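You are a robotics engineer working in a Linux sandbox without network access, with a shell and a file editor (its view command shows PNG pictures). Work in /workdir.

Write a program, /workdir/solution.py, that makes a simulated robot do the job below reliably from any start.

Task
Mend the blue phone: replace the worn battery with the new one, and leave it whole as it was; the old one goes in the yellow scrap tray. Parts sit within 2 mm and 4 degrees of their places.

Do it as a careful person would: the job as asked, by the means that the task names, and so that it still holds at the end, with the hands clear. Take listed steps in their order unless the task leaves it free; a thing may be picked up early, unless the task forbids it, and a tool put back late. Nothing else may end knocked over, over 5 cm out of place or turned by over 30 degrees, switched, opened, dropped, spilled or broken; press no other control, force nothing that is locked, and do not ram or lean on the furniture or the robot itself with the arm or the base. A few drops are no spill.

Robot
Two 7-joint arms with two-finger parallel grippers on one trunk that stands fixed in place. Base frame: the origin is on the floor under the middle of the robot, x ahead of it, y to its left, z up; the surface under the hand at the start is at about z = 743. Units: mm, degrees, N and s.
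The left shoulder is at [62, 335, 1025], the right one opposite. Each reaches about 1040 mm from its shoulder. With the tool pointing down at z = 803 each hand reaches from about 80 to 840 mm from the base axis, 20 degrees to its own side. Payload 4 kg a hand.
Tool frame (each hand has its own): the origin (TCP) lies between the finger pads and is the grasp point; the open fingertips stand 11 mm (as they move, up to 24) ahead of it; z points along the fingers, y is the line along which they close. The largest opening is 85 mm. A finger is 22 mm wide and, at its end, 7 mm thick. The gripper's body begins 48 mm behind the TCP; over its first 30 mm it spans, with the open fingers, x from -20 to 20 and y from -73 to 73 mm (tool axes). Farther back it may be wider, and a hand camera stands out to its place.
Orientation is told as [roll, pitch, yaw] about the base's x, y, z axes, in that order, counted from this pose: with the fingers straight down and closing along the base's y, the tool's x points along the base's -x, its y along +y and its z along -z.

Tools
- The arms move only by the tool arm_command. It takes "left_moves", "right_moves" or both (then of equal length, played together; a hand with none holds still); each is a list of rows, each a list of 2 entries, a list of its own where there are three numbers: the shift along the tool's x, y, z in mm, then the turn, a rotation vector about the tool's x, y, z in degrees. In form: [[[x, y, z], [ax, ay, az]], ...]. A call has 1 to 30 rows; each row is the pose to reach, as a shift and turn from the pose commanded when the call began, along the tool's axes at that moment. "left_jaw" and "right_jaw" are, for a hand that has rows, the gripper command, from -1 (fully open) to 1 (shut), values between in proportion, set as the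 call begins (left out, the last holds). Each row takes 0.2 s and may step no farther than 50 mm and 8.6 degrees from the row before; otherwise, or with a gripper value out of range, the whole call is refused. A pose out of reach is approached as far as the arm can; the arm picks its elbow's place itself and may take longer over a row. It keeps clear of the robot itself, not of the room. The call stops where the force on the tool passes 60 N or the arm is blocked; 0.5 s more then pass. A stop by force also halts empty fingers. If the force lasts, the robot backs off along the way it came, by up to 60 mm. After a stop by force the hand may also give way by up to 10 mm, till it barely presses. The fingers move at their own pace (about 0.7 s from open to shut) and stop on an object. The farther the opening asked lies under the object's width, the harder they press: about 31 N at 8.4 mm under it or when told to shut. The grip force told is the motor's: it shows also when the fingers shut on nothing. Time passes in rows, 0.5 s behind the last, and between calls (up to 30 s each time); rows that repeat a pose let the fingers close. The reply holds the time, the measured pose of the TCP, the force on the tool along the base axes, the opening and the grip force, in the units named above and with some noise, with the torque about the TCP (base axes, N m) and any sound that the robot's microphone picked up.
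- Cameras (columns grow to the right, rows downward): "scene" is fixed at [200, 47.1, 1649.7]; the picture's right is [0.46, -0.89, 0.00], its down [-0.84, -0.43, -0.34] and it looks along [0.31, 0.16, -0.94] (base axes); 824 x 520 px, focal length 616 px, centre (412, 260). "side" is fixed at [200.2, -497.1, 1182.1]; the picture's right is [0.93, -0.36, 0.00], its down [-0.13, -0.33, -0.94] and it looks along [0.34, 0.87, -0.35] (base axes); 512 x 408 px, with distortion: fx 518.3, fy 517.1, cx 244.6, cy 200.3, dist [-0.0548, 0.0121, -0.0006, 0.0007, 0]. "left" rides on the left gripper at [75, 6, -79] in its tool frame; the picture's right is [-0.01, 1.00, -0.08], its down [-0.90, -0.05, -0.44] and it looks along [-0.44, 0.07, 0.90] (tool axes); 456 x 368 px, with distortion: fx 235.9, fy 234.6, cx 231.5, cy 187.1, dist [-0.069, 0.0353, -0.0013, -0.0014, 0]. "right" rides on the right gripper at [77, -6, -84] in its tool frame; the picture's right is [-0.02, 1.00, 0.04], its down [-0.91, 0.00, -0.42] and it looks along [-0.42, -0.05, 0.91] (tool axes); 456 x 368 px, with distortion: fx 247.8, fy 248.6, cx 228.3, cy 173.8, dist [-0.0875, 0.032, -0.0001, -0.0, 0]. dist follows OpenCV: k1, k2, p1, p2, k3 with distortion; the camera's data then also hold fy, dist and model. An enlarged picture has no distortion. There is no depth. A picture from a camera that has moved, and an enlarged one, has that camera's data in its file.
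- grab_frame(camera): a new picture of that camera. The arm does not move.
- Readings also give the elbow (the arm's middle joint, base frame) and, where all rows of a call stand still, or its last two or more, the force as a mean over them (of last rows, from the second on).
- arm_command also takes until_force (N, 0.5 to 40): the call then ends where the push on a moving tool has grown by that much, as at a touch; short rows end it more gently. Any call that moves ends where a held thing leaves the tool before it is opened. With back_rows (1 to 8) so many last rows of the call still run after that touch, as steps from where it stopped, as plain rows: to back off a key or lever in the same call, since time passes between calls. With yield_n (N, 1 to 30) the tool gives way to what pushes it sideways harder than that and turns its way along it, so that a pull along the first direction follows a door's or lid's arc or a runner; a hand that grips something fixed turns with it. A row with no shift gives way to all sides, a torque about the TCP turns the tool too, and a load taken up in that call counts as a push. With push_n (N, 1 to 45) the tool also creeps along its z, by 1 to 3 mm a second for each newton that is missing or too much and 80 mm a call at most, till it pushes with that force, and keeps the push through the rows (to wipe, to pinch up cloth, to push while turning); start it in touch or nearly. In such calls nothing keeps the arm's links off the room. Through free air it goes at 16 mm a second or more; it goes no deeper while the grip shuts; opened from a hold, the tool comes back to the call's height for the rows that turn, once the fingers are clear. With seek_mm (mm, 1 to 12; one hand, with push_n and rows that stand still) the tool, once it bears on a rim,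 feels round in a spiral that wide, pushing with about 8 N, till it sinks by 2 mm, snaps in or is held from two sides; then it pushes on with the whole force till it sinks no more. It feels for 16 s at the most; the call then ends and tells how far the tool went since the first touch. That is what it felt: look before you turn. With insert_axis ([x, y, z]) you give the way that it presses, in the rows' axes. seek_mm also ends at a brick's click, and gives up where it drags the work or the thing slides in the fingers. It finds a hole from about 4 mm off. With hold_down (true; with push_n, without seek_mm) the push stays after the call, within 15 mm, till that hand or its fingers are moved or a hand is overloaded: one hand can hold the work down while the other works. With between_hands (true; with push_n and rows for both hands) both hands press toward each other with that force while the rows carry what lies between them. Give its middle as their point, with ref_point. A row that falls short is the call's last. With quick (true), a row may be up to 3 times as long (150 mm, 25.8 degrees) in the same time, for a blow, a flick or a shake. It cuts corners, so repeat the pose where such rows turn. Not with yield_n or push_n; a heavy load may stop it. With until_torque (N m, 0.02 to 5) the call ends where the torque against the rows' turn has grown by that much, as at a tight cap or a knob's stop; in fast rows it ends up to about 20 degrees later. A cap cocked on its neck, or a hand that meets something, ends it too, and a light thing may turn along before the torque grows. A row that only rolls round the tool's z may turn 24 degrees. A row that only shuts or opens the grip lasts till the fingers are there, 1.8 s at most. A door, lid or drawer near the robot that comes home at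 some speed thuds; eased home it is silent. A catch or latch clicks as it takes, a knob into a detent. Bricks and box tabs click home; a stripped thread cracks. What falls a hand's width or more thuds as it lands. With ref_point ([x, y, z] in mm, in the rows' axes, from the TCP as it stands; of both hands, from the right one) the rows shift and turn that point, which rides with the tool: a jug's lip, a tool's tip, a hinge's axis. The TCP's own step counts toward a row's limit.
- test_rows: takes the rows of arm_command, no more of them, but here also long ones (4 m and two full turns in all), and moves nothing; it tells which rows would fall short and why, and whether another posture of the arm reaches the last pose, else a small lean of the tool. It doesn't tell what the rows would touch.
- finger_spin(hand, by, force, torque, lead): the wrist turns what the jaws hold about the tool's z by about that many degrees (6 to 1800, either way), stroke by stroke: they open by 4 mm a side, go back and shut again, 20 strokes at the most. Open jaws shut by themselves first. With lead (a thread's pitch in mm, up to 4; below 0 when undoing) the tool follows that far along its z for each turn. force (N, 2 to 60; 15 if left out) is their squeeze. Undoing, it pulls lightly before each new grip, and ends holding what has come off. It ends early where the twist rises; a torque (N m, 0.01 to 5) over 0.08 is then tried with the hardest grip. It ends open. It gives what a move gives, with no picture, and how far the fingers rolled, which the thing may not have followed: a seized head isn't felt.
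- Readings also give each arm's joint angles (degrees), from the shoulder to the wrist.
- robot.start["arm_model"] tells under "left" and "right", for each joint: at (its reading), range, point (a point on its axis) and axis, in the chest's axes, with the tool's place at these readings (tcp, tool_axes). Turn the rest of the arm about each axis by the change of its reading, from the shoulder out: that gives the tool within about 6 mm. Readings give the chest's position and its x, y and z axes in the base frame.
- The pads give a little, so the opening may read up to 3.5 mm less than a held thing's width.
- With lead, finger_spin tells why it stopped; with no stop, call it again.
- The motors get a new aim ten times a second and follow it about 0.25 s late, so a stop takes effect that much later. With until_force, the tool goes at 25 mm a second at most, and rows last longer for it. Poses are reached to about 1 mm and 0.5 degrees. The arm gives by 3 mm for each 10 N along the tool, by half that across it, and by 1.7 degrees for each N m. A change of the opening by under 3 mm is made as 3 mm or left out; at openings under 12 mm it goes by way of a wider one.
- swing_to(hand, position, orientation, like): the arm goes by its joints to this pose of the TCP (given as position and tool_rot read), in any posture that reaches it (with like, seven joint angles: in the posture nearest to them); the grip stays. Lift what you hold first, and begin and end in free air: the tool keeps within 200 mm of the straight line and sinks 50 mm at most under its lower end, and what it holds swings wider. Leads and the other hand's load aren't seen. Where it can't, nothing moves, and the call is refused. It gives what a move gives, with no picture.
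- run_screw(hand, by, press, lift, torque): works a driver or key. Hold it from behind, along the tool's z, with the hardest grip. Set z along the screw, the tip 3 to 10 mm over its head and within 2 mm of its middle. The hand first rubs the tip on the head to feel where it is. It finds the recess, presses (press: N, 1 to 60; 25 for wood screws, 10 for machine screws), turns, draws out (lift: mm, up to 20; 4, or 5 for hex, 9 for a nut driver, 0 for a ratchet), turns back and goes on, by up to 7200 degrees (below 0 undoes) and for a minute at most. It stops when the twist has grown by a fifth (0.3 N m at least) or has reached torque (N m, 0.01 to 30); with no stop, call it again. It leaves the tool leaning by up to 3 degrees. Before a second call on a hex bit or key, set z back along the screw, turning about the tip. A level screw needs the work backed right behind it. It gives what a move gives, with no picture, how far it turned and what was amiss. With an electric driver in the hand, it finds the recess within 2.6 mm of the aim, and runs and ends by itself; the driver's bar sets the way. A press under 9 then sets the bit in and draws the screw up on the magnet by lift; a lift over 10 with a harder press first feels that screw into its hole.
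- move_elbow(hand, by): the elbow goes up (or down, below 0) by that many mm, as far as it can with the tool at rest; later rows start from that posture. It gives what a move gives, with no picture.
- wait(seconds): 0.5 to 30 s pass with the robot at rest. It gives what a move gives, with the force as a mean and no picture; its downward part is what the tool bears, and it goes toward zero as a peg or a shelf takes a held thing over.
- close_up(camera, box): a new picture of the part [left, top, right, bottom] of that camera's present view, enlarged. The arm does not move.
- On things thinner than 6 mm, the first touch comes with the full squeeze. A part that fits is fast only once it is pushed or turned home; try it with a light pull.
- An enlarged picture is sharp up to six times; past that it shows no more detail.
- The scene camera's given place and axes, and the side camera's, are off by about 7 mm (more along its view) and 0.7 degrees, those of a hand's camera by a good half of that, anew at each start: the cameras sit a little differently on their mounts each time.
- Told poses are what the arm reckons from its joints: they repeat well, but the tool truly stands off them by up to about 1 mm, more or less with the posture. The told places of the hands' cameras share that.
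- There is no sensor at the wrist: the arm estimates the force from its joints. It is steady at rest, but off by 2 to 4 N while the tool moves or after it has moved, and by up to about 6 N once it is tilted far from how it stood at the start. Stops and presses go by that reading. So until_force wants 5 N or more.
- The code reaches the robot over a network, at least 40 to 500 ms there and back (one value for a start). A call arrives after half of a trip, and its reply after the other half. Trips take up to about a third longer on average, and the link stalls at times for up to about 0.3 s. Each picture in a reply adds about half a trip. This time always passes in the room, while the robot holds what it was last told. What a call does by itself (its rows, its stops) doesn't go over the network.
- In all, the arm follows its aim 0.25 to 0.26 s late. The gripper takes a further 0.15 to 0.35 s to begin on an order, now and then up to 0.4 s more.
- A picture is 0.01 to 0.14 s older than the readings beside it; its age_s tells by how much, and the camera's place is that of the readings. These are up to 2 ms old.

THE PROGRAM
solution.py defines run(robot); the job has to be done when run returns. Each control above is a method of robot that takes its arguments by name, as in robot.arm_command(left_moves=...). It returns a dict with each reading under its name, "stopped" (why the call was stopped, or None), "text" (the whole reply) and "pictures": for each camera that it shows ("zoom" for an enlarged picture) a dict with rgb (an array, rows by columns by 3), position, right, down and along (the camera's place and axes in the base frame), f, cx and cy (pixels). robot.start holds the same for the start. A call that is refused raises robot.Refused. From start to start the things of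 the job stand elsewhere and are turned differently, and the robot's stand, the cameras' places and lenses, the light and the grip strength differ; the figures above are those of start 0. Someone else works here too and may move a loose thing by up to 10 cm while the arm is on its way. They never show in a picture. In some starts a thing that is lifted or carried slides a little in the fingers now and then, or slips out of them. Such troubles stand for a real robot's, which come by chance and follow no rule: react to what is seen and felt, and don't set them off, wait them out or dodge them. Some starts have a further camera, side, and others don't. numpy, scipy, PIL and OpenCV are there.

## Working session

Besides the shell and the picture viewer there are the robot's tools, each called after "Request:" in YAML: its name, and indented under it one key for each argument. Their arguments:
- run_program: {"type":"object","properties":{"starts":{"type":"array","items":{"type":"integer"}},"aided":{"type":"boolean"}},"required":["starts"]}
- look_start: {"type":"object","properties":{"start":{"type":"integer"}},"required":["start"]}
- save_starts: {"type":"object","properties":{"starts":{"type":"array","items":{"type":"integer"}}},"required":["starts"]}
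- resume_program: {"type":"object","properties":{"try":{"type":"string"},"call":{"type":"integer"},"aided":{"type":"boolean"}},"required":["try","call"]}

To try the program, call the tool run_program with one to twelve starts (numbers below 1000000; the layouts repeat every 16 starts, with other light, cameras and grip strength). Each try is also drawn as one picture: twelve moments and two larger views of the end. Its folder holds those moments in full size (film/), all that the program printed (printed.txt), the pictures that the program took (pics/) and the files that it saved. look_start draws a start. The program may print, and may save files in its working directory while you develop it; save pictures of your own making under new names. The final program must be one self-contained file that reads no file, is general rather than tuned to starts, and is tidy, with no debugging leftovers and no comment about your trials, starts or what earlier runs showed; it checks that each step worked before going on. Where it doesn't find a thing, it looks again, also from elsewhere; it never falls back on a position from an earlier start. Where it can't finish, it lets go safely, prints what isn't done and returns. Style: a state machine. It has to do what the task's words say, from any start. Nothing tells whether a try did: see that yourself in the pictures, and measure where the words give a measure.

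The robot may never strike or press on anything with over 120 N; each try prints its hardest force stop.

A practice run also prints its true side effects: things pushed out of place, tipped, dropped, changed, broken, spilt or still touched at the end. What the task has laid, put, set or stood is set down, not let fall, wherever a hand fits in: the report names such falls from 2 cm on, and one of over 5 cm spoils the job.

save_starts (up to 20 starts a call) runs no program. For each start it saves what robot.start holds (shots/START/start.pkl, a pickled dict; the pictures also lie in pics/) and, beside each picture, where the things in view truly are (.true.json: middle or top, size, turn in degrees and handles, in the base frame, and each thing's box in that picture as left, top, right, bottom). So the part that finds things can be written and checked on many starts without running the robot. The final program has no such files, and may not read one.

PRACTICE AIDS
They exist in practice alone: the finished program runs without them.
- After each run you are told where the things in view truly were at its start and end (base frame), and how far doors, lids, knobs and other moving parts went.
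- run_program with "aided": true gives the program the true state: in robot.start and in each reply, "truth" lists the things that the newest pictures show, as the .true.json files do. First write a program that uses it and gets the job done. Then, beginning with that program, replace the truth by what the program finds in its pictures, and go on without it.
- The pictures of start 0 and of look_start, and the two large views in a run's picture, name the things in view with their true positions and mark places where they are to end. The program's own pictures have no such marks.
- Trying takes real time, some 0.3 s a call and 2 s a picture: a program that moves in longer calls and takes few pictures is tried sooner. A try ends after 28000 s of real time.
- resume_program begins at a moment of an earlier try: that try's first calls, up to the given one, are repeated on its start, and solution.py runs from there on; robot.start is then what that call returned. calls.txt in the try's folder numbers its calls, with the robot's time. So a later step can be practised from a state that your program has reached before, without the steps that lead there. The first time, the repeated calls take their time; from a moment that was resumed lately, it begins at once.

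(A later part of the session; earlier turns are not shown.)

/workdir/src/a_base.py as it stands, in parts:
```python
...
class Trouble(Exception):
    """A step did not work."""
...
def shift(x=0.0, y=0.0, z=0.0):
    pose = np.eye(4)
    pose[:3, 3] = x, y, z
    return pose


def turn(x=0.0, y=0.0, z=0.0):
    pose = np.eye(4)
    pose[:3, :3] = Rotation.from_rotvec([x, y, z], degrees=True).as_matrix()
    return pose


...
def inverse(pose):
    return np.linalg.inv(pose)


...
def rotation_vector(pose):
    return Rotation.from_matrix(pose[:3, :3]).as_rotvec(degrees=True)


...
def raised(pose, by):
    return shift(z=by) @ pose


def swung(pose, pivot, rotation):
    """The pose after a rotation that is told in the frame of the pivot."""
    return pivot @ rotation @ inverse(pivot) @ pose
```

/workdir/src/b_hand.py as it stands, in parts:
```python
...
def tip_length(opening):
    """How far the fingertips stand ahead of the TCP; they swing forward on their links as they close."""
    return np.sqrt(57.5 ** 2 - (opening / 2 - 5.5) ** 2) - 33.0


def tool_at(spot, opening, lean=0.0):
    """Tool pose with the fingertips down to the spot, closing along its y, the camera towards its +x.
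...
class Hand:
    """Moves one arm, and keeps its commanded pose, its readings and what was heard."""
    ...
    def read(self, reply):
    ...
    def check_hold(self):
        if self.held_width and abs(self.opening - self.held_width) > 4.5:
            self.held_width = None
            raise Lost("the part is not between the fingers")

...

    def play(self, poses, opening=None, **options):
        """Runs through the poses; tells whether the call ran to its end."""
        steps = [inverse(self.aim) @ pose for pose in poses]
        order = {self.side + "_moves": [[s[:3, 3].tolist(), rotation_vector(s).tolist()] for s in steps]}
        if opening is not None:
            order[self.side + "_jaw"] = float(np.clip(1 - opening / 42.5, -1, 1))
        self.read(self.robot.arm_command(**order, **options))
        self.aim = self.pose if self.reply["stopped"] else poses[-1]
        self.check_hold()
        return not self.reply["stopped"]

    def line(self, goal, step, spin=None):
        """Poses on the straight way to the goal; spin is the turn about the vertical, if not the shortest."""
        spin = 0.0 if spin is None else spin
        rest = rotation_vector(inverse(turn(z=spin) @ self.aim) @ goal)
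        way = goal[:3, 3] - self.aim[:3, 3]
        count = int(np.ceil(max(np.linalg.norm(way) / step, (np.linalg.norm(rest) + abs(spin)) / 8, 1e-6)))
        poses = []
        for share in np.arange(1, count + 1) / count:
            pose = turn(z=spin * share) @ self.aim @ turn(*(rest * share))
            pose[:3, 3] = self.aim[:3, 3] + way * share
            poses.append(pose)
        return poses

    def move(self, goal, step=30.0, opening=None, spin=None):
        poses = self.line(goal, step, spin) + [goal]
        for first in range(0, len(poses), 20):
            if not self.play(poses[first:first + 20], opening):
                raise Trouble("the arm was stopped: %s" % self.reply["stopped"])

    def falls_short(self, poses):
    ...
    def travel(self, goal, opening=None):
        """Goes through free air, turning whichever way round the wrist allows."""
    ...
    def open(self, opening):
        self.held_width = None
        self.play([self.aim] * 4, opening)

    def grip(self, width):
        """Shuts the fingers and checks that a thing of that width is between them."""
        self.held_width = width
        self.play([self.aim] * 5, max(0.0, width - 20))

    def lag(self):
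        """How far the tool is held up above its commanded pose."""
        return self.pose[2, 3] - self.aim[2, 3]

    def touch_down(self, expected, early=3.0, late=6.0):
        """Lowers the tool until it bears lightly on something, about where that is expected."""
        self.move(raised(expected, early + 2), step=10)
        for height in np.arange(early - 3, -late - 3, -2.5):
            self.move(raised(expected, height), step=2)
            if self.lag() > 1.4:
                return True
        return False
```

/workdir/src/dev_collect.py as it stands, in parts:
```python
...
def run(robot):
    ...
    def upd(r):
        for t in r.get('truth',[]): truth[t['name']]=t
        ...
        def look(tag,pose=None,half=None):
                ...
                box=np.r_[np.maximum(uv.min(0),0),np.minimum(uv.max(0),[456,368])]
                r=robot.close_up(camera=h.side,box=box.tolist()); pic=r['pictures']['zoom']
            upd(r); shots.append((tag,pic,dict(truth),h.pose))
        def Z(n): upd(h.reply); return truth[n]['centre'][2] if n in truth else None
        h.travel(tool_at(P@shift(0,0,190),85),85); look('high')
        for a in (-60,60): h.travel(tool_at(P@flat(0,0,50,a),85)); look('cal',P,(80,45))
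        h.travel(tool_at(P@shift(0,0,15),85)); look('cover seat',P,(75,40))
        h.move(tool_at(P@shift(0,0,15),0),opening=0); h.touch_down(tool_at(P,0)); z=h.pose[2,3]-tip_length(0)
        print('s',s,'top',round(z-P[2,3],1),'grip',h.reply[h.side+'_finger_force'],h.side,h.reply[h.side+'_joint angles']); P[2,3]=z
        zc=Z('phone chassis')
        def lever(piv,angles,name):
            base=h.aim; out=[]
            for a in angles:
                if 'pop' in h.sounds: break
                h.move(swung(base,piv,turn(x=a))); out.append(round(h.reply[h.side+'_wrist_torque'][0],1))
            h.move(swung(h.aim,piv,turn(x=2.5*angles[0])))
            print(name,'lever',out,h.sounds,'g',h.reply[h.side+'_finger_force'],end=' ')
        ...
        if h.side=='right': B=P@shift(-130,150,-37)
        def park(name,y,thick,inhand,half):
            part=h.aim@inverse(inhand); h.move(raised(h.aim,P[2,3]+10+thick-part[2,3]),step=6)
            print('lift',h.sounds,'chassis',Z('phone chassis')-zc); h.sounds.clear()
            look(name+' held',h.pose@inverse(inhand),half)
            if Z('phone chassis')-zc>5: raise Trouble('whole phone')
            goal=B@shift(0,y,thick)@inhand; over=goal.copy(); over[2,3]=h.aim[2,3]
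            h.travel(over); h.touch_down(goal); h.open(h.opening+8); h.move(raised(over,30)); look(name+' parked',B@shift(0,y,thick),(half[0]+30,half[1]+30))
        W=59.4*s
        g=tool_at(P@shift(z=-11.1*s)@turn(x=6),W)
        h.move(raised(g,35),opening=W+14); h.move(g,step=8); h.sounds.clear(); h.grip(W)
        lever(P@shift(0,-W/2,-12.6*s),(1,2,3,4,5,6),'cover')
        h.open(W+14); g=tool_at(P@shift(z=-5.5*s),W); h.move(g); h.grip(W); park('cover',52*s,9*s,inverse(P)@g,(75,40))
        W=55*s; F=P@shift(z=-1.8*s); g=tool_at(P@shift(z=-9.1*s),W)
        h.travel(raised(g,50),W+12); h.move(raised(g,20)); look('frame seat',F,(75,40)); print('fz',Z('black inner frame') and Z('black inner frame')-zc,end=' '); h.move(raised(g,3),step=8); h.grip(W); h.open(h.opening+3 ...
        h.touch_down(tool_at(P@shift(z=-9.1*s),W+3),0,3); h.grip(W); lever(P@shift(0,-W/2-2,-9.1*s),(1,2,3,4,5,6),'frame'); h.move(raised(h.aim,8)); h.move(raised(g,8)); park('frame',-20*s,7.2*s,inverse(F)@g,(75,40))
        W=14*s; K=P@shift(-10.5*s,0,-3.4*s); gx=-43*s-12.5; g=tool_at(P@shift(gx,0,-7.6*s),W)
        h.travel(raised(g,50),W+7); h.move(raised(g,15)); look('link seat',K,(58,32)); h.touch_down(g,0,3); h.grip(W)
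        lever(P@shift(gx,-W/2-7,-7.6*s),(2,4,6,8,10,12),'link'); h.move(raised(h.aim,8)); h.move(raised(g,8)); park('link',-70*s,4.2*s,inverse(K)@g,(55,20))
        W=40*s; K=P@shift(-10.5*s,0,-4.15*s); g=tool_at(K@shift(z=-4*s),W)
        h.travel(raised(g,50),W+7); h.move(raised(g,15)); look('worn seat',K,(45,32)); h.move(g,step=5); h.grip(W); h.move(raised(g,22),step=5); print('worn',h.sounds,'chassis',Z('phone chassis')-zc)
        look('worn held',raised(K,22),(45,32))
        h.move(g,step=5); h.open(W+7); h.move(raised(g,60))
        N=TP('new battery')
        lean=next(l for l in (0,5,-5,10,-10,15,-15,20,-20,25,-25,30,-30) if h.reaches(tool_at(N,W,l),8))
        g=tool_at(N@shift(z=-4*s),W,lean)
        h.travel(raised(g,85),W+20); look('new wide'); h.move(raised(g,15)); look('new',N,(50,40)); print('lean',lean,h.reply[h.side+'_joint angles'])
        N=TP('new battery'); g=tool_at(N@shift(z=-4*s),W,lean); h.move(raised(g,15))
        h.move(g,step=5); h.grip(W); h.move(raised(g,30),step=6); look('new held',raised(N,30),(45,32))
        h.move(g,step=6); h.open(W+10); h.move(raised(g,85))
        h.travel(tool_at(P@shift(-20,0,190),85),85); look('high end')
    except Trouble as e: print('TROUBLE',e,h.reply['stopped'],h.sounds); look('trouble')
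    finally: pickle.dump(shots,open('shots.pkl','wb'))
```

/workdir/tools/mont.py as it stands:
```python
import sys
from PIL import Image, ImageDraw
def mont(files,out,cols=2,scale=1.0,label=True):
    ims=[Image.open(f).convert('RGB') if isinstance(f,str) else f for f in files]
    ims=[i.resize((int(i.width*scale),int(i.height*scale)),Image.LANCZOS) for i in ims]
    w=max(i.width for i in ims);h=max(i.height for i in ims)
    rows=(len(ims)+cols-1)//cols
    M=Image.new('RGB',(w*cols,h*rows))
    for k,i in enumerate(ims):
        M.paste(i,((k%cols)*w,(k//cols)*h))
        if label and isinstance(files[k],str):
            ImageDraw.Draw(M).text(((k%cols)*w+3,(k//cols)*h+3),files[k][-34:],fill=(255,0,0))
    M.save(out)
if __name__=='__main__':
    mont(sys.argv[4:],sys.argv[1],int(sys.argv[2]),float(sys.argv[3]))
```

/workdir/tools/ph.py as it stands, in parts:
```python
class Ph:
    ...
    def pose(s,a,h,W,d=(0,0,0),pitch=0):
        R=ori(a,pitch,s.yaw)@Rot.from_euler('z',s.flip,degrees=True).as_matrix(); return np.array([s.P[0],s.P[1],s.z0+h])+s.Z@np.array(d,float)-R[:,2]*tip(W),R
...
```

```bash
cd /workdir && python3 - <<'EOF'
s=open('src/b_hand.py').read()
a=s.index("    def play("); b=s.index("    def line(")
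s=s[:a]+'''    def send(self, poses, opening=None):
        steps = [inverse(self.aim) @ pose for pose in poses]
        order = {self.side + "_moves": [[s[:3, 3].tolist(), rotation_vector(s).tolist()] for s in steps]}
        if opening is not None:
            order[self.side + "_jaw"] = float(np.clip(1 - opening / 42.5, -1, 1))
        self.read(self.robot.arm_command(**order))
        self.aim = self.pose if self.reply["stopped"] else poses[-1]
        return self.reply["stopped"]

    def play(self, poses, opening=None):
        """Runs through the poses. A stop because something left the tool counts only if the grip is empty."""
        for _ in range(4):
            stop = self.send(poses, opening)
            if stop and "left the tool" not in stop:
                raise Trouble("the arm was " + stop)
            if stop:
                self.send([self.aim] * 2)
            self.check_hold()
            if not stop:
                return
            poses = self.line(poses[-1], 10.0)[:29] + [poses[-1]]
        raise Trouble("the arm keeps being stopped")

'''+s[b:]
s=s.replace('''            if not self.play(poses[first:first + 20], opening):
                raise Trouble("the arm was stopped: %s" % self.reply["stopped"])
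''','''            self.play(poses[first:first + 20], opening)
''')
s=s.replace('''        for height in np.arange(early - 3, -late - 3, -2.5):
            self.move(raised(expected, height), step=2)
            if self.lag() > 1.4:''','''        free = self.lag()
        for height in np.arange(early - 2.5, -late - 3, -1.5):
            self.move(raised(expected, height), step=2)
            if self.lag() > max(free, 0.0) / 2 + 1.6:''')
open('src/b_hand.py','w').write(s)
s=open('src/dev_collect.py').read()
a=s.index("        def lever("); b=s.index("        B=next(")
s=s[:a]+'''        def say(t):
            upd(h.reply); print(t,''.join(x[0] for x in h.sounds) or '-',end=' | '); h.sounds.clear()
        def lever(piv,axis,angle,pre):
            base=raised(h.aim,-pre)
            h.play([base,base]+[swung(base,piv,turn(*(np.array(axis)*angle*k/8))) for k in range(1,9)]); say('lever w%.1f F%.0f T%.1f'%(h.opening,h.force[2],np.linalg.norm(h.reply[h.side+'_wrist_torque'])))
        def off(name,f):
            for k in range(3):
                print(name,end=': '); inhand,thick,half=f(); g=h.aim
                part=h.aim@inverse(inhand); h.move(raised(h.aim,P[2,3]+10+thick-part[2,3]),step=6); say('lift')
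                look(name+' held',h.pose@inverse(inhand),half)
                up=h.aim; h.move(shift(*(P[:3,0]*-45))@up); look(name+' check',P,(75,40)); h.move(up)
                print('chassis',Z('phone chassis')-zc,[(t['tilt']) for k,t in truth.items() if name in k and 'red' not in k])
                if Z('phone chassis')-zc<5: return inhand
                h.move(raised(g,-1),step=4); h.open(h.opening+8); h.move(raised(h.aim,20)); h.move(tool_at(P@shift(z=5),0),opening=0); h.move(tool_at(P@shift(z=-16),0),step=3); h.move(tool_at(P@shift(z=10),0)); say('back')
            raise Trouble('whole phone')
'''+s[b:]
a=s.index("            part=h.aim@inverse(inhand); h.move(raised(h.aim,P[2,3]+10+thick-part[2,3]),step=6)\n"); b=s.index("            goal=B@")
s=s[:a]+s[b:]
a=s.index("        W=59.4*s\n"); b=s.index("        W=40*s;")
s=s[:a]+'''        def cover():
            W=59.4*s; g=tool_at(P@shift(z=-11.1*s)@turn(x=6),W)
            h.move(raised(g,35),opening=W+14); h.move(g,step=8); h.grip(W); say('grip')
            lever(P@shift(0,-W/2,-12.6*s),(1,0,0),6,3)
            h.open(W+14); g=tool_at(P@shift(z=-5.5*s),W); h.move(g); h.grip(W); say('regrip'); return inverse(P)@g,9*s,(75,40)
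        park('cover',52*s,9*s,off('cover',cover),(75,40))
        def frame():
            W=55*s; F=P@shift(z=-1.8*s)
            h.travel(tool_at(F@shift(z=40),W),85); h.move(tool_at(F@shift(z=15),85)); look('frame seat',F,(75,40))
            h.move(tool_at(F@shift(z=10),0),opening=0); h.touch_down(tool_at(F,0),2); dz=h.pose[2,3]-tip_length(0)-F[2,3]; F[2,3]+=dz; say('dz %.1f'%dz)
            g=tool_at(F@shift(z=-6*s),W); h.move(raised(g,20),opening=W+12); h.move(g,step=8); h.grip(W); say('grip %.1f'%(h.opening-W))
            lever(F@shift(z=-6*s),(0,-1,0),16,4); h.move(raised(h.aim,5)); return inverse(F)@h.aim,7.2*s,(75,40)
        park('frame',-20*s,7.2*s,off('frame',frame),(75,40))
        def link():
            W=14*s; K=P@shift(-10.5*s,0,-3.4*s); gx=-43*s-12.5; g=tool_at(P@shift(gx,0,-7.6*s),W)
            h.travel(raised(g,50),W+7); h.move(raised(g,15)); look('link seat',K,(58,32)); h.touch_down(g,1,3); h.grip(W); say('grip')
            lever(P@shift(gx,-W/2-7,-7.6*s),(1,0,0),12,1); h.move(raised(h.aim,8)); h.move(raised(g,8)); return inverse(K)@g,4.2*s,(55,20)
        park('link',-70*s,4.2*s,off('link',link),(55,20))
'''+s[b:]
s=s.replace(",h.side,h.reply[h.side+'_joint angles'])",",h.side)").replace("; print('lean',lean,h.reply[h.side+'_joint angles'])","")
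open('src/dev_collect.py','w').write(s)
EOF
cat src/a_base.py src/b_hand.py src/dev_collect.py > solution.py
```

```text
(no output)
```

Request:
run_program:
  starts: [0,2,4,6,9,10,12,13,14,15]
  aided: true

```text
start 0: the program ran to its end; ended at 149 s after 115 calls; force stops 0; side effects: the hand isn't clear of bs battery; picture: runs/026_start0/film.png
truly, at the start (base frame, mm): new battery middle [437.0, 132.0, 758.0], turned 69.0 degrees; phone chassis middle [539.0, 270.0, 772.0], turned -80.0 degrees; blue back cover middle [539.0, 270.0, 775.0], turned -80.0 degrees; scrap top [616.0, 161.0, 747.0], turned -86.0 degrees; blue parts board middle [556.0, 450.0, 746.0], turned -113.0 degrees; small battery board middle [427.0, 98.0, 750.0], turned -116.0 degrees; blue cleaning caddy middle [546.0, -221.0, 765.0], turned -76.0 degrees; white keymat middle [452.0, 712.0, 759.0], turned -56.0 degrees; yellow scrap tray middle [616.0, 161.0, 756.0], turned -86.0 degrees; clear screen lens middle [506.0, 748.0, 757.0], turned -56.0 degrees; silver arrow pad middle [407.0, 771.0, 759.0], turned -56.0 degrees
truly, at the end (base frame, mm): new battery middle [437.0, 130.0, 758.0], turned 69.0 degrees; phone chassis middle [539.0, 270.0, 772.0], turned -80.0 degrees; amber flex link middle [529.0, 385.0, 751.0], turned -113.0 degrees; black inner frame middle [550.0, 432.0, 753.0], turned -114.0 degrees; blue back cover middle [578.0, 497.0, 754.0], turned -113.0 degrees; worn battery middle [529.0, 268.0, 773.0], turned -80.0 degrees; scrap top [616.0, 161.0, 747.0], turned -86.0 degrees; small battery board middle [427.0, 98.0, 750.0], turned -116.0 degrees; yellow scrap tray middle [616.0, 161.0, 756.0], turned -86.0 degrees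; blue parts board middle [556.0, 450.0, 746.0], turned -113.0 degrees; leaflet middle [792.0, 199.0, 866.0], turned -82.0 degrees; blue cleaning caddy middle [546.0, -221.0, 765.0], turned -76.0 degrees
s 1.0 top -0.1 grip 21.5 left
cover: grip - | lever w59.8 F4 T0.2 p | regrip - | lift - | chassis 0.0 [0]
frame: dz -0.2 - | grip 0.3 - | lever w55.3 F10 T0.8 - | lift p | chassis 0.0 [1]
link: grip - | lever w14.3 F8 T0.2 p | lift - | chassis 0.0 [4]
worn [] chassis 0.0
TROUBLE the part is not between the fingers None []

start 2: the program ran to its end; ended at 183 s after 123 calls; force stops 0; side effects: none; picture: runs/026_start2/film.png
truly, at the start (base frame, mm): new battery middle [465.0, -47.0, 752.0], turned 111.0 degrees; phone chassis middle [570.0, 108.0, 765.0], turned -90.0 degrees; blue back cover middle [570.0, 108.0, 768.0], turned -90.0 degrees; scrap top [621.0, -27.0, 740.0], turned -78.0 degrees; small battery board middle [471.0, -84.0, 743.0], turned -77.0 degrees; blue parts board middle [545.0, 346.0, 739.0], turned -56.0 degrees; yellow scrap tray middle [621.0, -27.0, 748.0], turned -78.0 degrees; leaflet middle [806.0, 185.0, 871.0], turned -92.0 degrees; blue cleaning caddy middle [471.0, -368.0, 755.0], turned -90.0 degrees
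truly, at the end (base frame, mm): new battery middle [466.0, -47.0, 752.0], turned 111.0 degrees; phone chassis middle [570.0, 108.0, 765.0], turned -90.0 degrees; amber flex link middle [584.0, 287.0, 744.0], turned -56.0 degrees; black inner frame middle [556.0, 329.0, 745.0], turned -57.0 degrees; blue back cover middle [517.0, 388.0, 746.0], turned -56.0 degrees; worn battery middle [560.0, 108.0, 767.0], turned -90.0 degrees; scrap top [621.0, -27.0, 740.0], turned -78.0 degrees; yellow scrap tray middle [621.0, -27.0, 748.0], turned -78.0 degrees; leaflet middle [806.0, 185.0, 871.0], turned -92.0 degrees; small battery board middle [471.0, -84.0, 743.0], turned -77.0 degrees; blue parts board middle [545.0, 346.0, 739.0], turned -56.0 degrees; blue cleaning caddy middle [471.0, -368.0, 755.0], turned -90.0 degrees; white spray bottle middle [661.0, -529.0, 792.0], turned -90.0 degrees
s 1.0 top -0.9 grip 60.5 left
cover: grip - | lever w60.0 F8 T0.5 p | regrip - | lift - | chassis 0.0 [1]
frame: dz 0.0 - | grip 0.2 - | lever w54.8 F12 T1.1 p | lift - | chassis 0.0 [4]
link: grip - | lever w14.0 F5 T0.3 p | lift - | chassis 0.0 [2]
worn [] chassis 0.0

start 4: the program ran to its end; ended at 183 s after 123 calls; force stops 0; side effects: none; picture: runs/026_start4/film.png
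truly, at the start (base frame, mm): new battery middle [575.0, -181.0, 746.0], turned 87.0 degrees; phone chassis middle [573.0, 4.0, 759.0], turned -96.0 degrees; blue back cover middle [573.0, 4.0, 763.0], turned -96.0 degrees; scrap top [441.0, -118.0, 735.0], turned 94.0 degrees; blue parts board middle [582.0, 226.0, 735.0], turned -64.0 degrees; yellow scrap tray middle [441.0, -118.0, 744.0], turned 94.0 degrees; blue cleaning caddy middle [479.0, -482.0, 750.0], turned -81.0 degrees; small battery board middle [582.0, -150.0, 738.0], turned 67.0 degrees
truly, at the end (base frame, mm): new battery middle [575.0, -180.0, 746.0], turned 87.0 degrees; phone chassis middle [573.0, 4.0, 759.0], turned -96.0 degrees; amber flex link middle [612.0, 167.0, 740.0], turned -64.0 degrees; black inner frame middle [590.0, 211.0, 741.0], turned -65.0 degrees; blue back cover middle [560.0, 271.0, 742.0], turned -64.0 degrees; worn battery middle [564.0, 5.0, 761.0], turned -96.0 degrees; scrap top [441.0, -118.0, 735.0], turned 94.0 degrees; small battery board middle [582.0, -150.0, 738.0], turned 67.0 degrees; yellow scrap tray middle [441.0, -118.0, 744.0], turned 94.0 degrees; leaflet middle [810.0, 15.0, 869.0], turned -91.0 degrees; blue parts board middle [582.0, 226.0, 735.0], turned -64.0 degrees; blue cleaning caddy middle [479.0, -482.0, 750.0], turned -81.0 degrees; white spray bottle middle [603.0, -643.0, 789.0], turned -96.0 degrees
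s 0.96 top -1.0 grip 23.1 left
cover: grip - | lever w57.4 F5 T0.4 p | regrip - | lift - | chassis 0.0 [0]
frame: dz -0.1 - | grip 0.1 - | lever w52.5 F11 T0.8 p | lift - | chassis 0.0 [4]
link: grip - | lever w13.7 F5 T0.2 p | lift - | chassis 0.0 [2]
worn [] chassis 0.0

start 6: the program ran to its end; ended at 124 s after 78 calls; force stops 0; side effects: bs flex is still touched; picture: runs/026_start6/film.png
truly, at the start (base frame, mm): new battery middle [478.0, 132.0, 759.0], turned -119.0 degrees; phone chassis middle [579.0, 258.0, 771.0], turned -79.0 degrees; blue back cover middle [579.0, 258.0, 775.0], turned -79.0 degrees; scrap top [652.0, 98.0, 749.0], turned -93.0 degrees; blue parts board middle [567.0, 463.0, 748.0], turned -125.0 degrees; small display middle [532.0, 682.0, 759.0], turned -100.0 degrees; clear screen lens middle [466.0, 693.0, 759.0], turned -100.0 degrees; white keymat middle [399.0, 705.0, 761.0], turned -100.0 degrees; small battery board middle [466.0, 97.0, 751.0], turned -106.0 degrees; red front cover middle [508.0, 763.0, 755.0], turned -100.0 degrees; wide parts board middle [478.0, 766.0, 751.0], turned -100.0 degrees; silver arrow pad middle [408.0, 780.0, 761.0], turned -100.0 degrees; leaflet middle [833.0, 223.0, 880.0], turned -81.0 degrees; yellow scrap tray middle [652.0, 98.0, 757.0], turned -93.0 degrees
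truly, at the end (base frame, mm): new battery middle [478.0, 132.0, 759.0], turned -119.0 degrees; phone chassis middle [584.0, 259.0, 773.0], turned -80.0 degrees; amber flex link middle [575.0, 258.0, 775.0], turned -81.0 degrees; black inner frame middle [557.0, 446.0, 755.0], turned -125.0 degrees; blue back cover middle [596.0, 500.0, 755.0], turned -125.0 degrees; worn battery middle [575.0, 258.0, 774.0], turned -80.0 degrees; scrap top [652.0, 98.0, 749.0], turned -93.0 degrees; small battery board middle [466.0, 97.0, 751.0], turned -106.0 degrees; yellow scrap tray middle [652.0, 98.0, 757.0], turned -93.0 degrees; blue parts board middle [567.0, 463.0, 748.0], turned -125.0 degrees; leaflet middle [833.0, 223.0, 880.0], turned -81.0 degrees; small display middle [532.0, 682.0, 759.0], turned -100.0 degrees
s 0.92 top -0.8 grip 26.7 left
cover: grip - | lever w55.1 F8 T0.3 p | regrip - | lift p | chassis 2.0 [1]
frame: dz 1.1 - | grip 0.1 - | lever w50.7 F11 T0.4 p | lift - | chassis 3.0 [4]
link: grip - | TROUBLE the part is not between the fingers None []

start 9: the program ran to its end; ended at 193 s after 120 calls; force stops 0; side effects: none; picture: runs/026_start9/film.png
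truly, at the start (base frame, mm): new battery middle [606.0, 5.0, 748.0], turned 129.0 degrees; phone chassis middle [694.0, 198.0, 761.0], turned -80.0 degrees; blue back cover middle [694.0, 198.0, 764.0], turned -80.0 degrees; scrap top [768.0, 38.0, 736.0], turned -65.0 degrees; blue parts board middle [603.0, 376.0, 735.0], turned -119.0 degrees; small battery board middle [622.0, -19.0, 739.0], turned -51.0 degrees; small display middle [592.0, 669.0, 747.0], turned -101.0 degrees; clear screen lens middle [529.0, 681.0, 746.0], turned -101.0 degrees; white keymat middle [466.0, 694.0, 748.0], turned -101.0 degrees
truly, at the end (base frame, mm): new battery middle [606.0, 5.0, 748.0], turned 129.0 degrees; phone chassis middle [694.0, 198.0, 761.0], turned -80.0 degrees; amber flex link middle [570.0, 317.0, 741.0], turned -119.0 degrees; black inner frame middle [596.0, 363.0, 742.0], turned -121.0 degrees; blue back cover middle [628.0, 422.0, 743.0], turned -119.0 degrees; worn battery middle [684.0, 197.0, 763.0], turned -80.0 degrees; scrap top [768.0, 38.0, 736.0], turned -65.0 degrees; yellow scrap tray middle [768.0, 38.0, 745.0], turned -65.0 degrees; leaflet middle [932.0, 273.0, 868.0], turned -87.0 degrees; blue parts board middle [603.0, 376.0, 735.0], turned -119.0 degrees; small battery board middle [622.0, -19.0, 739.0], turned -51.0 degrees
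s 0.984 top -0.7 grip 84.4 left
cover: grip - | lever w58.9 F6 T1.0 pp | regrip s | lift - | chassis 0.0 [0]
frame: dz -0.0 - | grip -0.3 - | lever w53.8 F15 T0.8 p | lift - | chassis 0.0 [6]
link: grip - | lever w14.0 F6 T0.3 p | lift - | chassis 0.0 [1]
worn [] chassis 0.0

start 10: the program crashed; ended at 16 s after 7 calls; force stops 0; side effects: none; picture: runs/026_start10/film.png
truly, at the start (base frame, mm): new battery middle [519.0, 7.0, 749.0], turned 69.0 degrees; phone chassis middle [689.0, 27.0, 763.0], turned -95.0 degrees; blue back cover middle [689.0, 27.0, 767.0], turned -95.0 degrees; scrap top [709.0, -118.0, 737.0], turned -84.0 degrees; small battery board middle [517.0, -26.0, 740.0], turned -90.0 degrees; blue parts board middle [672.0, 253.0, 737.0], turned -96.0 degrees; yellow scrap tray middle [709.0, -118.0, 746.0], turned -84.0 degrees; small display middle [658.0, 450.0, 748.0], turned -149.0 degrees; clear screen lens middle [625.0, 505.0, 748.0], turned -149.0 degrees
truly, at the end (base frame, mm): new battery middle [519.0, 7.0, 749.0], turned 69.0 degrees; phone chassis middle [689.0, 27.0, 763.0], turned -95.0 degrees; blue back cover middle [689.0, 27.0, 767.0], turned -95.0 degrees; scrap top [709.0, -118.0, 737.0], turned -84.0 degrees; blue cleaning caddy middle [557.0, -494.0, 755.0], turned -73.0 degrees
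Traceback (most recent call last):
  File "solution.py", line 238, in run
    h.travel(tool_at(P@shift(0,0,190),85),85); look('high')
    ~~~~~~~~^^^^^^^^^^^^^^^^^^^^^^^^^^^^^^^^^
  File "solution.py", line 177, in travel
    self.swing(raised(goal, 100))
    ~~~~~~~~~~^^^^^^^^^^^^^^^^^^^
  File "solution.py", line 182, in swing
    self.read(self.robot.swing_to(hand=self.side, position=goal[:3, 3].tolist(),
              ~~~~~~~~~~~~~~~~~~~^^^^^^^^^^^^^^^^^^^^^^^^^^^^^^^^^^^^^^^^^^^^^^^
Refused: it found no way there; nothing moved

start 12: the program ran to its end; ended at 160 s after 122 calls; force stops 0; side effects: none; picture: runs/026_start12/film.png
truly, at the start (base frame, mm): new battery middle [451.0, -148.0, 760.0], turned -62.0 degrees; phone chassis middle [578.0, -65.0, 774.0], turned -95.0 degrees; blue back cover middle [578.0, -65.0, 778.0], turned -95.0 degrees; scrap top [604.0, -232.0, 748.0], turned -87.0 degrees; blue parts board middle [589.0, 132.0, 747.0], turned -140.0 degrees; blue cleaning caddy middle [476.0, -543.0, 764.0], turned -95.0 degrees; yellow scrap tray middle [604.0, -232.0, 756.0], turned -87.0 degrees; small battery board middle [465.0, -177.0, 751.0], turned -59.0 degrees; white spray bottle middle [615.0, -711.0, 797.0], turned -95.0 degrees; clear screen lens middle [607.0, 378.0, 758.0], turned -99.0 degrees; white keymat middle [541.0, 388.0, 760.0], turned -99.0 degrees; leaflet middle [841.0, -95.0, 867.0], turned -92.0 degrees; small display middle [672.0, 367.0, 758.0], turned -99.0 degrees; leaflet middle [794.0, -679.0, 867.0], turned -92.0 degrees; small wooden rack middle [581.0, -773.0, 781.0], turned -95.0 degrees
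truly, at the end (base frame, mm): new battery middle [452.0, -149.0, 760.0], turned -62.0 degrees; phone chassis middle [578.0, -65.0, 774.0], turned -95.0 degrees; amber flex link middle [636.0, 75.0, 752.0], turned -50.0 degrees; black inner frame middle [603.0, 116.0, 754.0], turned -50.0 degrees; blue back cover middle [553.0, 173.0, 755.0], turned -50.0 degrees; worn battery middle [567.0, -64.0, 777.0], turned -95.0 degrees; scrap top [604.0, -232.0, 748.0], turned -87.0 degrees; small battery board middle [465.0, -177.0, 751.0], turned -59.0 degrees; yellow scrap tray middle [604.0, -232.0, 756.0], turned -87.0 degrees; blue cleaning caddy middle [476.0, -543.0, 764.0], turned -95.0 degrees; blue parts board middle [589.0, 132.0, 747.0], turned -140.0 degrees; leaflet middle [841.0, -95.0, 867.0], turned -92.0 degrees; white spray bottle middle [615.0, -711.0, 797.0], turned -95.0 degrees
s 1.04 top -0.5 grip 64.1 left
cover: grip - | lever w62.4 F5 T0.3 pp | regrip s | lift - | chassis 0.0 [0]
frame: dz -0.2 - | grip 0.0 - | lever w57.2 F7 T1.3 - | lift p | chassis 0.0 [1]
link: grip - | lever w14.8 F5 T0.3 p | lift - | chassis 0.0 [2]
worn [] chassis 0.0

start 13: the program ran to its end; ended at 156 s after 115 calls; force stops 0; side effects: the hand isn't clear of bs inner; picture: runs/026_start13/film.png
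truly, at the start (base frame, mm): new battery middle [525.0, -65.0, 765.0], turned 118.0 degrees; phone chassis middle [638.0, 53.0, 779.0], turned -89.0 degrees; blue back cover middle [638.0, 53.0, 782.0], turned -89.0 degrees; scrap top [661.0, -100.0, 753.0], turned -88.0 degrees; blue parts board middle [604.0, 258.0, 752.0], turned -114.0 degrees; small battery board middle [536.0, -97.0, 756.0], turned -79.0 degrees; yellow scrap tray middle [661.0, -100.0, 762.0], turned -88.0 degrees; blue cleaning caddy middle [597.0, -460.0, 769.0], turned -65.0 degrees; white keymat middle [609.0, 500.0, 765.0], turned -37.0 degrees; silver arrow pad middle [546.0, 543.0, 765.0], turned -37.0 degrees; clear screen lens middle [648.0, 550.0, 763.0], turned -37.0 degrees
truly, at the end (base frame, mm): new battery middle [525.0, -65.0, 765.0], turned 118.0 degrees; phone chassis middle [638.0, 53.0, 780.0], turned -89.0 degrees; black inner frame middle [638.0, 53.0, 782.0], turned -89.0 degrees; blue back cover middle [625.0, 305.0, 760.0], turned -114.0 degrees; scrap top [661.0, -100.0, 753.0], turned -88.0 degrees; yellow scrap tray middle [661.0, -100.0, 762.0], turned -88.0 degrees; small battery board middle [536.0, -97.0, 756.0], turned -79.0 degrees; blue parts board middle [604.0, 258.0, 752.0], turned -114.0 degrees; leaflet middle [895.0, 17.0, 884.0], turned -95.0 degrees; blue cleaning caddy middle [597.0, -460.0, 769.0], turned -65.0 degrees; white spray bottle middle [707.0, -592.0, 807.0], turned -84.0 degrees
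s 1.008 top -0.0 grip 23.7 left
cover: grip - | lever w60.8 F4 T0.3 p | regrip - | lift - | chassis 0.0 [0]
frame: dz -0.7 - | grip 0.2 - | lever w55.6 F6 T0.7 - | lift p | chassis 19.0 [1]
back - | frame: dz 0.5 - | grip 0.2 - | lever w55.6 F10 T0.7 - | lift - | chassis 22.0 [6]
back - | frame: dz 0.3 - | grip 0.2 - | lever w55.6 F10 T0.7 - | lift - | chassis 22.0 [6]
back - | TROUBLE whole phone None []

start 14: the program ran to its end; ended at 163 s after 121 calls; force stops 0; side effects: bs battery was dropped, not set down; picture: runs/026_start14/film.png
truly, at the start (base frame, mm): new battery middle [547.0, 208.0, 762.0], turned 93.0 degrees; phone chassis middle [698.0, 283.0, 774.0], turned -78.0 degrees; blue back cover middle [698.0, 283.0, 777.0], turned -78.0 degrees; scrap top [769.0, 155.0, 751.0], turned -95.0 degrees; small battery board middle [558.0, 173.0, 753.0], turned -68.0 degrees; blue parts board middle [626.0, 511.0, 750.0], turned -112.0 degrees
truly, at the end (base frame, mm): new battery middle [662.0, 400.0, 755.0], turned -125.0 degrees; phone chassis middle [698.0, 283.0, 774.0], turned -78.0 degrees; amber flex link middle [603.0, 449.0, 755.0], turned -111.0 degrees; black inner frame middle [623.0, 493.0, 756.0], turned -113.0 degrees; blue back cover middle [646.0, 553.0, 757.0], turned -112.0 degrees; worn battery middle [690.0, 276.0, 776.0], turned -79.0 degrees; scrap top [769.0, 155.0, 751.0], turned -95.0 degrees; yellow scrap tray middle [769.0, 155.0, 760.0], turned -95.0 degrees; small battery board middle [558.0, 173.0, 753.0], turned -68.0 degrees; leaflet middle [920.0, 453.0, 882.0], turned -73.0 degrees; blue parts board middle [626.0, 511.0, 750.0], turned -112.0 degrees
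s 0.92 top -0.0 grip 59.0 left
cover: grip - | lever w55.5 F6 T0.6 pp | regrip s | lift - | chassis 0.0 [2]
frame: dz -0.2 - | grip 0.1 - | lever w50.7 F13 T0.7 p | lift - | chassis 0.0 [6]
link: grip - | lever w13.2 F5 T0.3 p | lift - | chassis 0.0 [0]
worn [] chassis 0.0

start 15: the program ran to its end; ended at 196 s after 120 calls; force stops 0; side effects: none; picture: runs/026_start15/film.png
truly, at the start (base frame, mm): new battery middle [659.0, 88.0, 750.0], turned -39.0 degrees; phone chassis middle [627.0, 175.0, 764.0], turned -87.0 degrees; blue back cover middle [627.0, 175.0, 767.0], turned -87.0 degrees; scrap top [479.0, 131.0, 739.0], turned -94.0 degrees; blue parts board middle [553.0, 335.0, 739.0], turned -73.0 degrees; white keymat middle [578.0, 589.0, 751.0], turned -75.0 degrees; clear screen lens middle [641.0, 606.0, 750.0], turned -75.0 degrees; yellow scrap tray middle [479.0, 131.0, 748.0], turned -94.0 degrees; silver arrow pad middle [554.0, 664.0, 751.0], turned -75.0 degrees; small display middle [704.0, 623.0, 750.0], turned -75.0 degrees; wide parts board middle [621.0, 681.0, 742.0], turned -75.0 degrees; red front cover middle [648.0, 690.0, 746.0], turned -75.0 degrees; small battery board middle [669.0, 53.0, 742.0], turned -69.0 degrees; green main board middle [628.0, 763.0, 750.0], turned -75.0 degrees
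truly, at the end (base frame, mm): new battery middle [659.0, 88.0, 750.0], turned -39.0 degrees; phone chassis middle [627.0, 175.0, 765.0], turned -87.0 degrees; amber flex link middle [572.0, 270.0, 744.0], turned -74.0 degrees; black inner frame middle [558.0, 318.0, 745.0], turned -74.0 degrees; blue back cover middle [537.0, 385.0, 746.0], turned -74.0 degrees; worn battery middle [617.0, 175.0, 766.0], turned -87.0 degrees; scrap top [479.0, 131.0, 739.0], turned -94.0 degrees; yellow scrap tray middle [479.0, 131.0, 748.0], turned -94.0 degrees; small battery board middle [669.0, 53.0, 742.0], turned -69.0 degrees; blue parts board middle [553.0, 335.0, 739.0], turned -73.0 degrees; leaflet middle [884.0, 165.0, 873.0], turned -89.0 degrees; blue cleaning caddy middle [590.0, -323.0, 757.0], turned -83.0 degrees
s 0.968 top -0.5 grip 24.2 left
cover: grip - | lever w58.0 F5 T0.5 p | regrip - | lift - | chassis 0.0 [1]
frame: dz -0.1 - | grip -0.0 - | lever w53.2 F8 T0.5 p | lift - | chassis 0.0 [2]
link: grip - | lever w13.6 F3 T0.3 p | lift - | chassis 0.0 [2]
worn ['pop'] chassis 21.0
```

```bash
cd /workdir && cat > tools/sh.py <<'EOF'
import pickle,sys,cv2,numpy as np
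def load(r): return pickle.load(open(f'/workdir/runs/{r}/shots.pkl','rb'))
def sheet(ims,out,cols=4,scale=1):
    t=[]
    for tag,im in ims:
        im=cv2.resize(np.ascontiguousarray(im[:,:,::-1]),(int(456*scale),int(368*scale)),interpolation=cv2.INTER_AREA); cv2.putText(im,tag,(3,13),0,0.45,(0,0,255),1); t.append(im)
    while len(t)%cols: t.append(t[0]*0)
    cv2.imwrite(out,np.vstack([np.hstack(t[i:i+cols]) for i in range(0,len(t),cols)]))
if __name__=='__main__':
    cols,scale=int(sys.argv[1]),float(sys.argv[2]); tags=sys.argv[3].split(',')
    sheet([(r+' '+s[0],s[1]['rgb']) for r in sys.argv[4:] for s in load(r) if any(t in s[0] for t in tags)],'/workdir/v/a.png',cols,scale)
EOF
ls runs/026_start14; python3 tools/sh.py 4 1 worn,new,end,trouble 026_start14 026_start0
```

```text
calls.txt
film
film.png
pics
printed.txt
shots.pkl
solution.py
```

View /workdir/v/a.png

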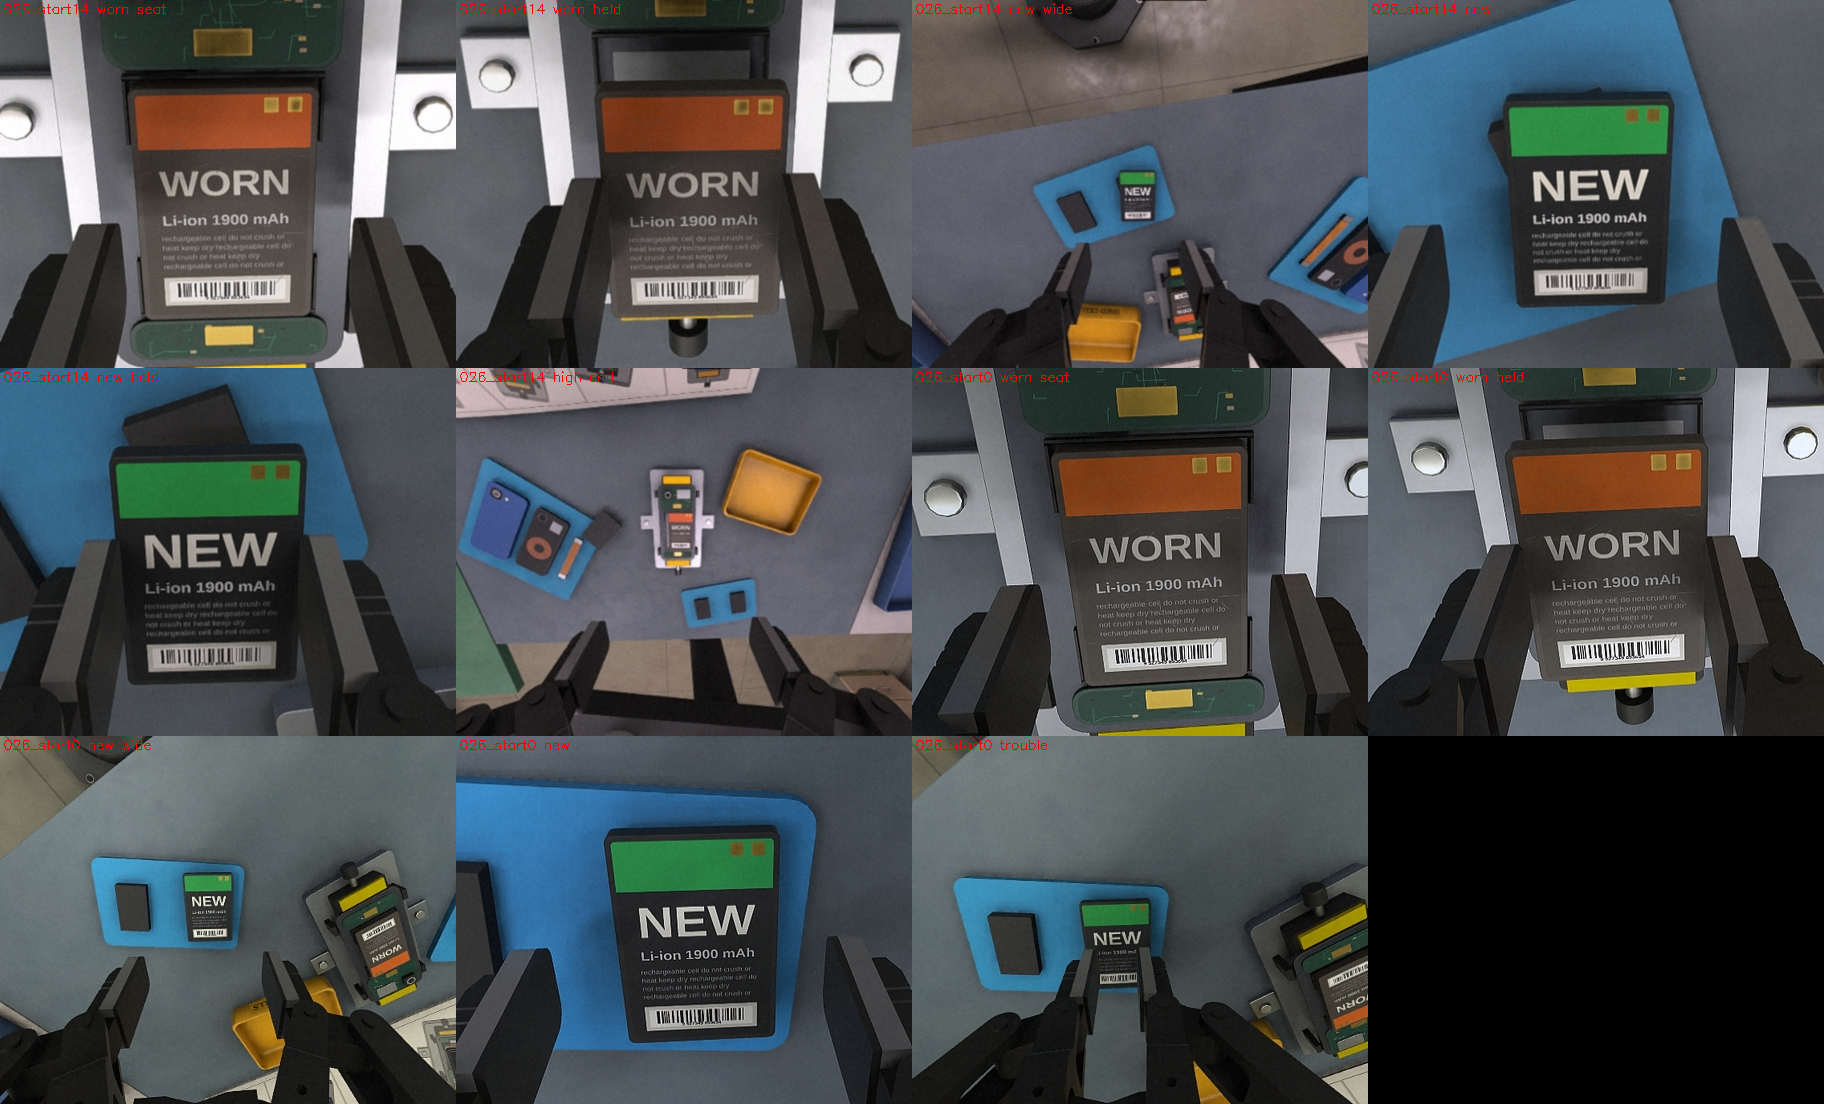

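```bash
cd /workdir && tail -14 runs/026_start14/calls.txt | tr '\n' ';'; echo; tail -8 runs/026_start0/calls.txt | tr '\n' ';'; cat > src/dev_x.py <<'EOF'
np.set_printoptions(precision=1,suppress=True,linewidth=170)
def run(robot):
    h=Hand(robot,'left')
    def log(tag):
        print(tag,h.pose[:3,3],'tip',round(h.pose[2,3]-tip_length(h.opening),1),h.force,h.opening,h.reply['stopped'],h.sounds,[(t['centre'],t['yaw'],t['tilt']) for t in h.reply['truth'] if t['name']=='new battery'])
    log('start'); h.read(robot.wait(seconds=0.5)); log('w'); robot.close_up(camera='left',box=[128,100,328,260])
    for k in range(3):
        h.move(raised(h.aim,8)); log('up')
    robot.close_up(camera='left',box=[128,100,328,260])
EOF
cat src/a_base.py src/b_hand.py src/dev_x.py > solution.py
```

```text
108 145.3 s arm_command;109 145.3 s close_up;110 146.4 s arm_command;111 147.8 s arm_command;112 150.2 s arm_command;113 152.0 s arm_command;114 152.1 s close_up;115 153.9 s arm_command;116 155.7 s arm_command;117 157.1 s arm_command;118 157.2 s test_rows;119 161.8 s arm_command;120 163.0 s arm_command;121 163.1 s grab_frame;
108 141.8 s arm_command;109 141.9 s close_up;110 142.9 s arm_command;111 144.3 s arm_command;112 146.2 s arm_command;113 147.4 s arm_command;114 148.4 s arm_command;115 148.5 s grab_frame;
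```

Request:
resume_program:
  try: "026_start14"
  call: 116
  aided: true

```text
start 14: the program ran to its end; ended at 160 s after 6 calls; force stops 0; side effects: none; picture: runs/027_start14/film.png
truly, at the start (base frame, mm): new battery middle [547.0, 208.0, 762.0], turned 93.0 degrees; phone chassis middle [698.0, 283.0, 774.0], turned -78.0 degrees; blue back cover middle [698.0, 283.0, 777.0], turned -78.0 degrees; scrap top [769.0, 155.0, 751.0], turned -95.0 degrees; small battery board middle [558.0, 173.0, 753.0], turned -68.0 degrees; blue parts board middle [626.0, 511.0, 750.0], turned -112.0 degrees
truly, at the end (base frame, mm): new battery middle [547.0, 200.0, 786.0], turned 93.0 degrees; phone chassis middle [698.0, 283.0, 774.0], turned -78.0 degrees; amber flex link middle [603.0, 449.0, 755.0], turned -111.0 degrees; black inner frame middle [623.0, 493.0, 756.0], turned -113.0 degrees; blue back cover middle [646.0, 553.0, 757.0], turned -112.0 degrees; worn battery middle [690.0, 276.0, 776.0], turned -79.0 degrees; scrap top [769.0, 155.0, 751.0], turned -95.0 degrees; small battery board middle [558.0, 173.0, 753.0], turned -68.0 degrees; yellow scrap tray middle [769.0, 155.0, 760.0], turned -95.0 degrees; blue parts board middle [626.0, 511.0, 750.0], turned -112.0 degrees; leaflet middle [920.0, 453.0, 882.0], turned -73.0 degrees
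start [546.6 206.3 784.3] tip 762.7 [-1.1 -0.3  2.8] 46.8 None [] [([547.0, 201.0, 762.0], 93.0, 2)]
w [546.7 206.3 784.3] tip 762.7 [-1.1 -0.3  2.8] 46.8 None [] [([547.0, 201.0, 762.0], 93.0, 2)]
up [546.9 206.2 792. ] tip 770.4 [-2.7  0.4 -2.2] 46.8 None [] [([547.0, 201.0, 770.0], 93.0, 3)]
up [546.8 205.2 800.7] tip 779.1 [-1.  -0.5 -2.4] 46.8 None [] [([547.0, 200.0, 778.0], 93.0, 4)]
up [546.9 205.9 808.3] tip 786.7 [-2.8  0.3 -1.8] 46.8 None [] [([547.0, 200.0, 786.0], 93.0, 4)]
```

Request:
resume_program:
  try: "026_start0"
  call: 112
  aided: true

```text
start 0: the program ran to its end; ended at 153 s after 8 calls; force stops 0; side effects: none; picture: runs/028_start0/film.png
truly, at the start (base frame, mm): new battery middle [437.0, 132.0, 758.0], turned 69.0 degrees; phone chassis middle [539.0, 270.0, 772.0], turned -80.0 degrees; blue back cover middle [539.0, 270.0, 775.0], turned -80.0 degrees; scrap top [616.0, 161.0, 747.0], turned -86.0 degrees; blue parts board middle [556.0, 450.0, 746.0], turned -113.0 degrees; small battery board middle [427.0, 98.0, 750.0], turned -116.0 degrees; blue cleaning caddy middle [546.0, -221.0, 765.0], turned -76.0 degrees; white keymat middle [452.0, 712.0, 759.0], turned -56.0 degrees; yellow scrap tray middle [616.0, 161.0, 756.0], turned -86.0 degrees; clear screen lens middle [506.0, 748.0, 757.0], turned -56.0 degrees; silver arrow pad middle [407.0, 771.0, 759.0], turned -56.0 degrees
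truly, at the end (base frame, mm): new battery middle [438.0, 130.0, 758.0], turned 69.0 degrees; phone chassis middle [539.0, 270.0, 772.0], turned -80.0 degrees; amber flex link middle [529.0, 385.0, 751.0], turned -113.0 degrees; black inner frame middle [550.0, 432.0, 753.0], turned -114.0 degrees; blue back cover middle [578.0, 497.0, 754.0], turned -113.0 degrees; scrap top [616.0, 161.0, 747.0], turned -86.0 degrees; small battery board middle [427.0, 98.0, 750.0], turned -116.0 degrees; yellow scrap tray middle [616.0, 161.0, 756.0], turned -86.0 degrees; blue parts board middle [556.0, 450.0, 746.0], turned -113.0 degrees; leaflet middle [792.0, 199.0, 866.0], turned -82.0 degrees; blue cleaning caddy middle [546.0, -221.0, 765.0], turned -76.0 degrees
start [434.8 131.5 779.8] tip 757.2 [-0.2 -0.4  0.9] 40.2 None [] [([437.0, 131.0, 758.0], 69.0, 0)]
w [434.8 131.5 779.8] tip 757.2 [-0.2 -0.4  0.9] 40.2 None [] [([437.0, 131.0, 758.0], 69.0, 0)]
up [434.8 131.2 788.3] tip 764.0 [ 1.3  0.  -0.6] 20.3 None [] [([438.0, 130.0, 758.0], 69.0, 0)]
up [434.4 131.1 795.2] tip 770.9 [ 1.1 -0.2 -0.9] 20.3 None [] [([438.0, 130.0, 758.0], 69.0, 0)]
up [434.3 131.7 804.3] tip 780.0 [ 1.   0.3 -0.3] 20.3 None [] [([438.0, 130.0, 758.0], 69.0, 0)]
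```

```bash
cd /workdir && python3 tools/mont.py v/a.png 4 1 runs/027_start14/pics/*zoom.png runs/028_start0/pics/*zoom.png
```

```text
(no output)
```

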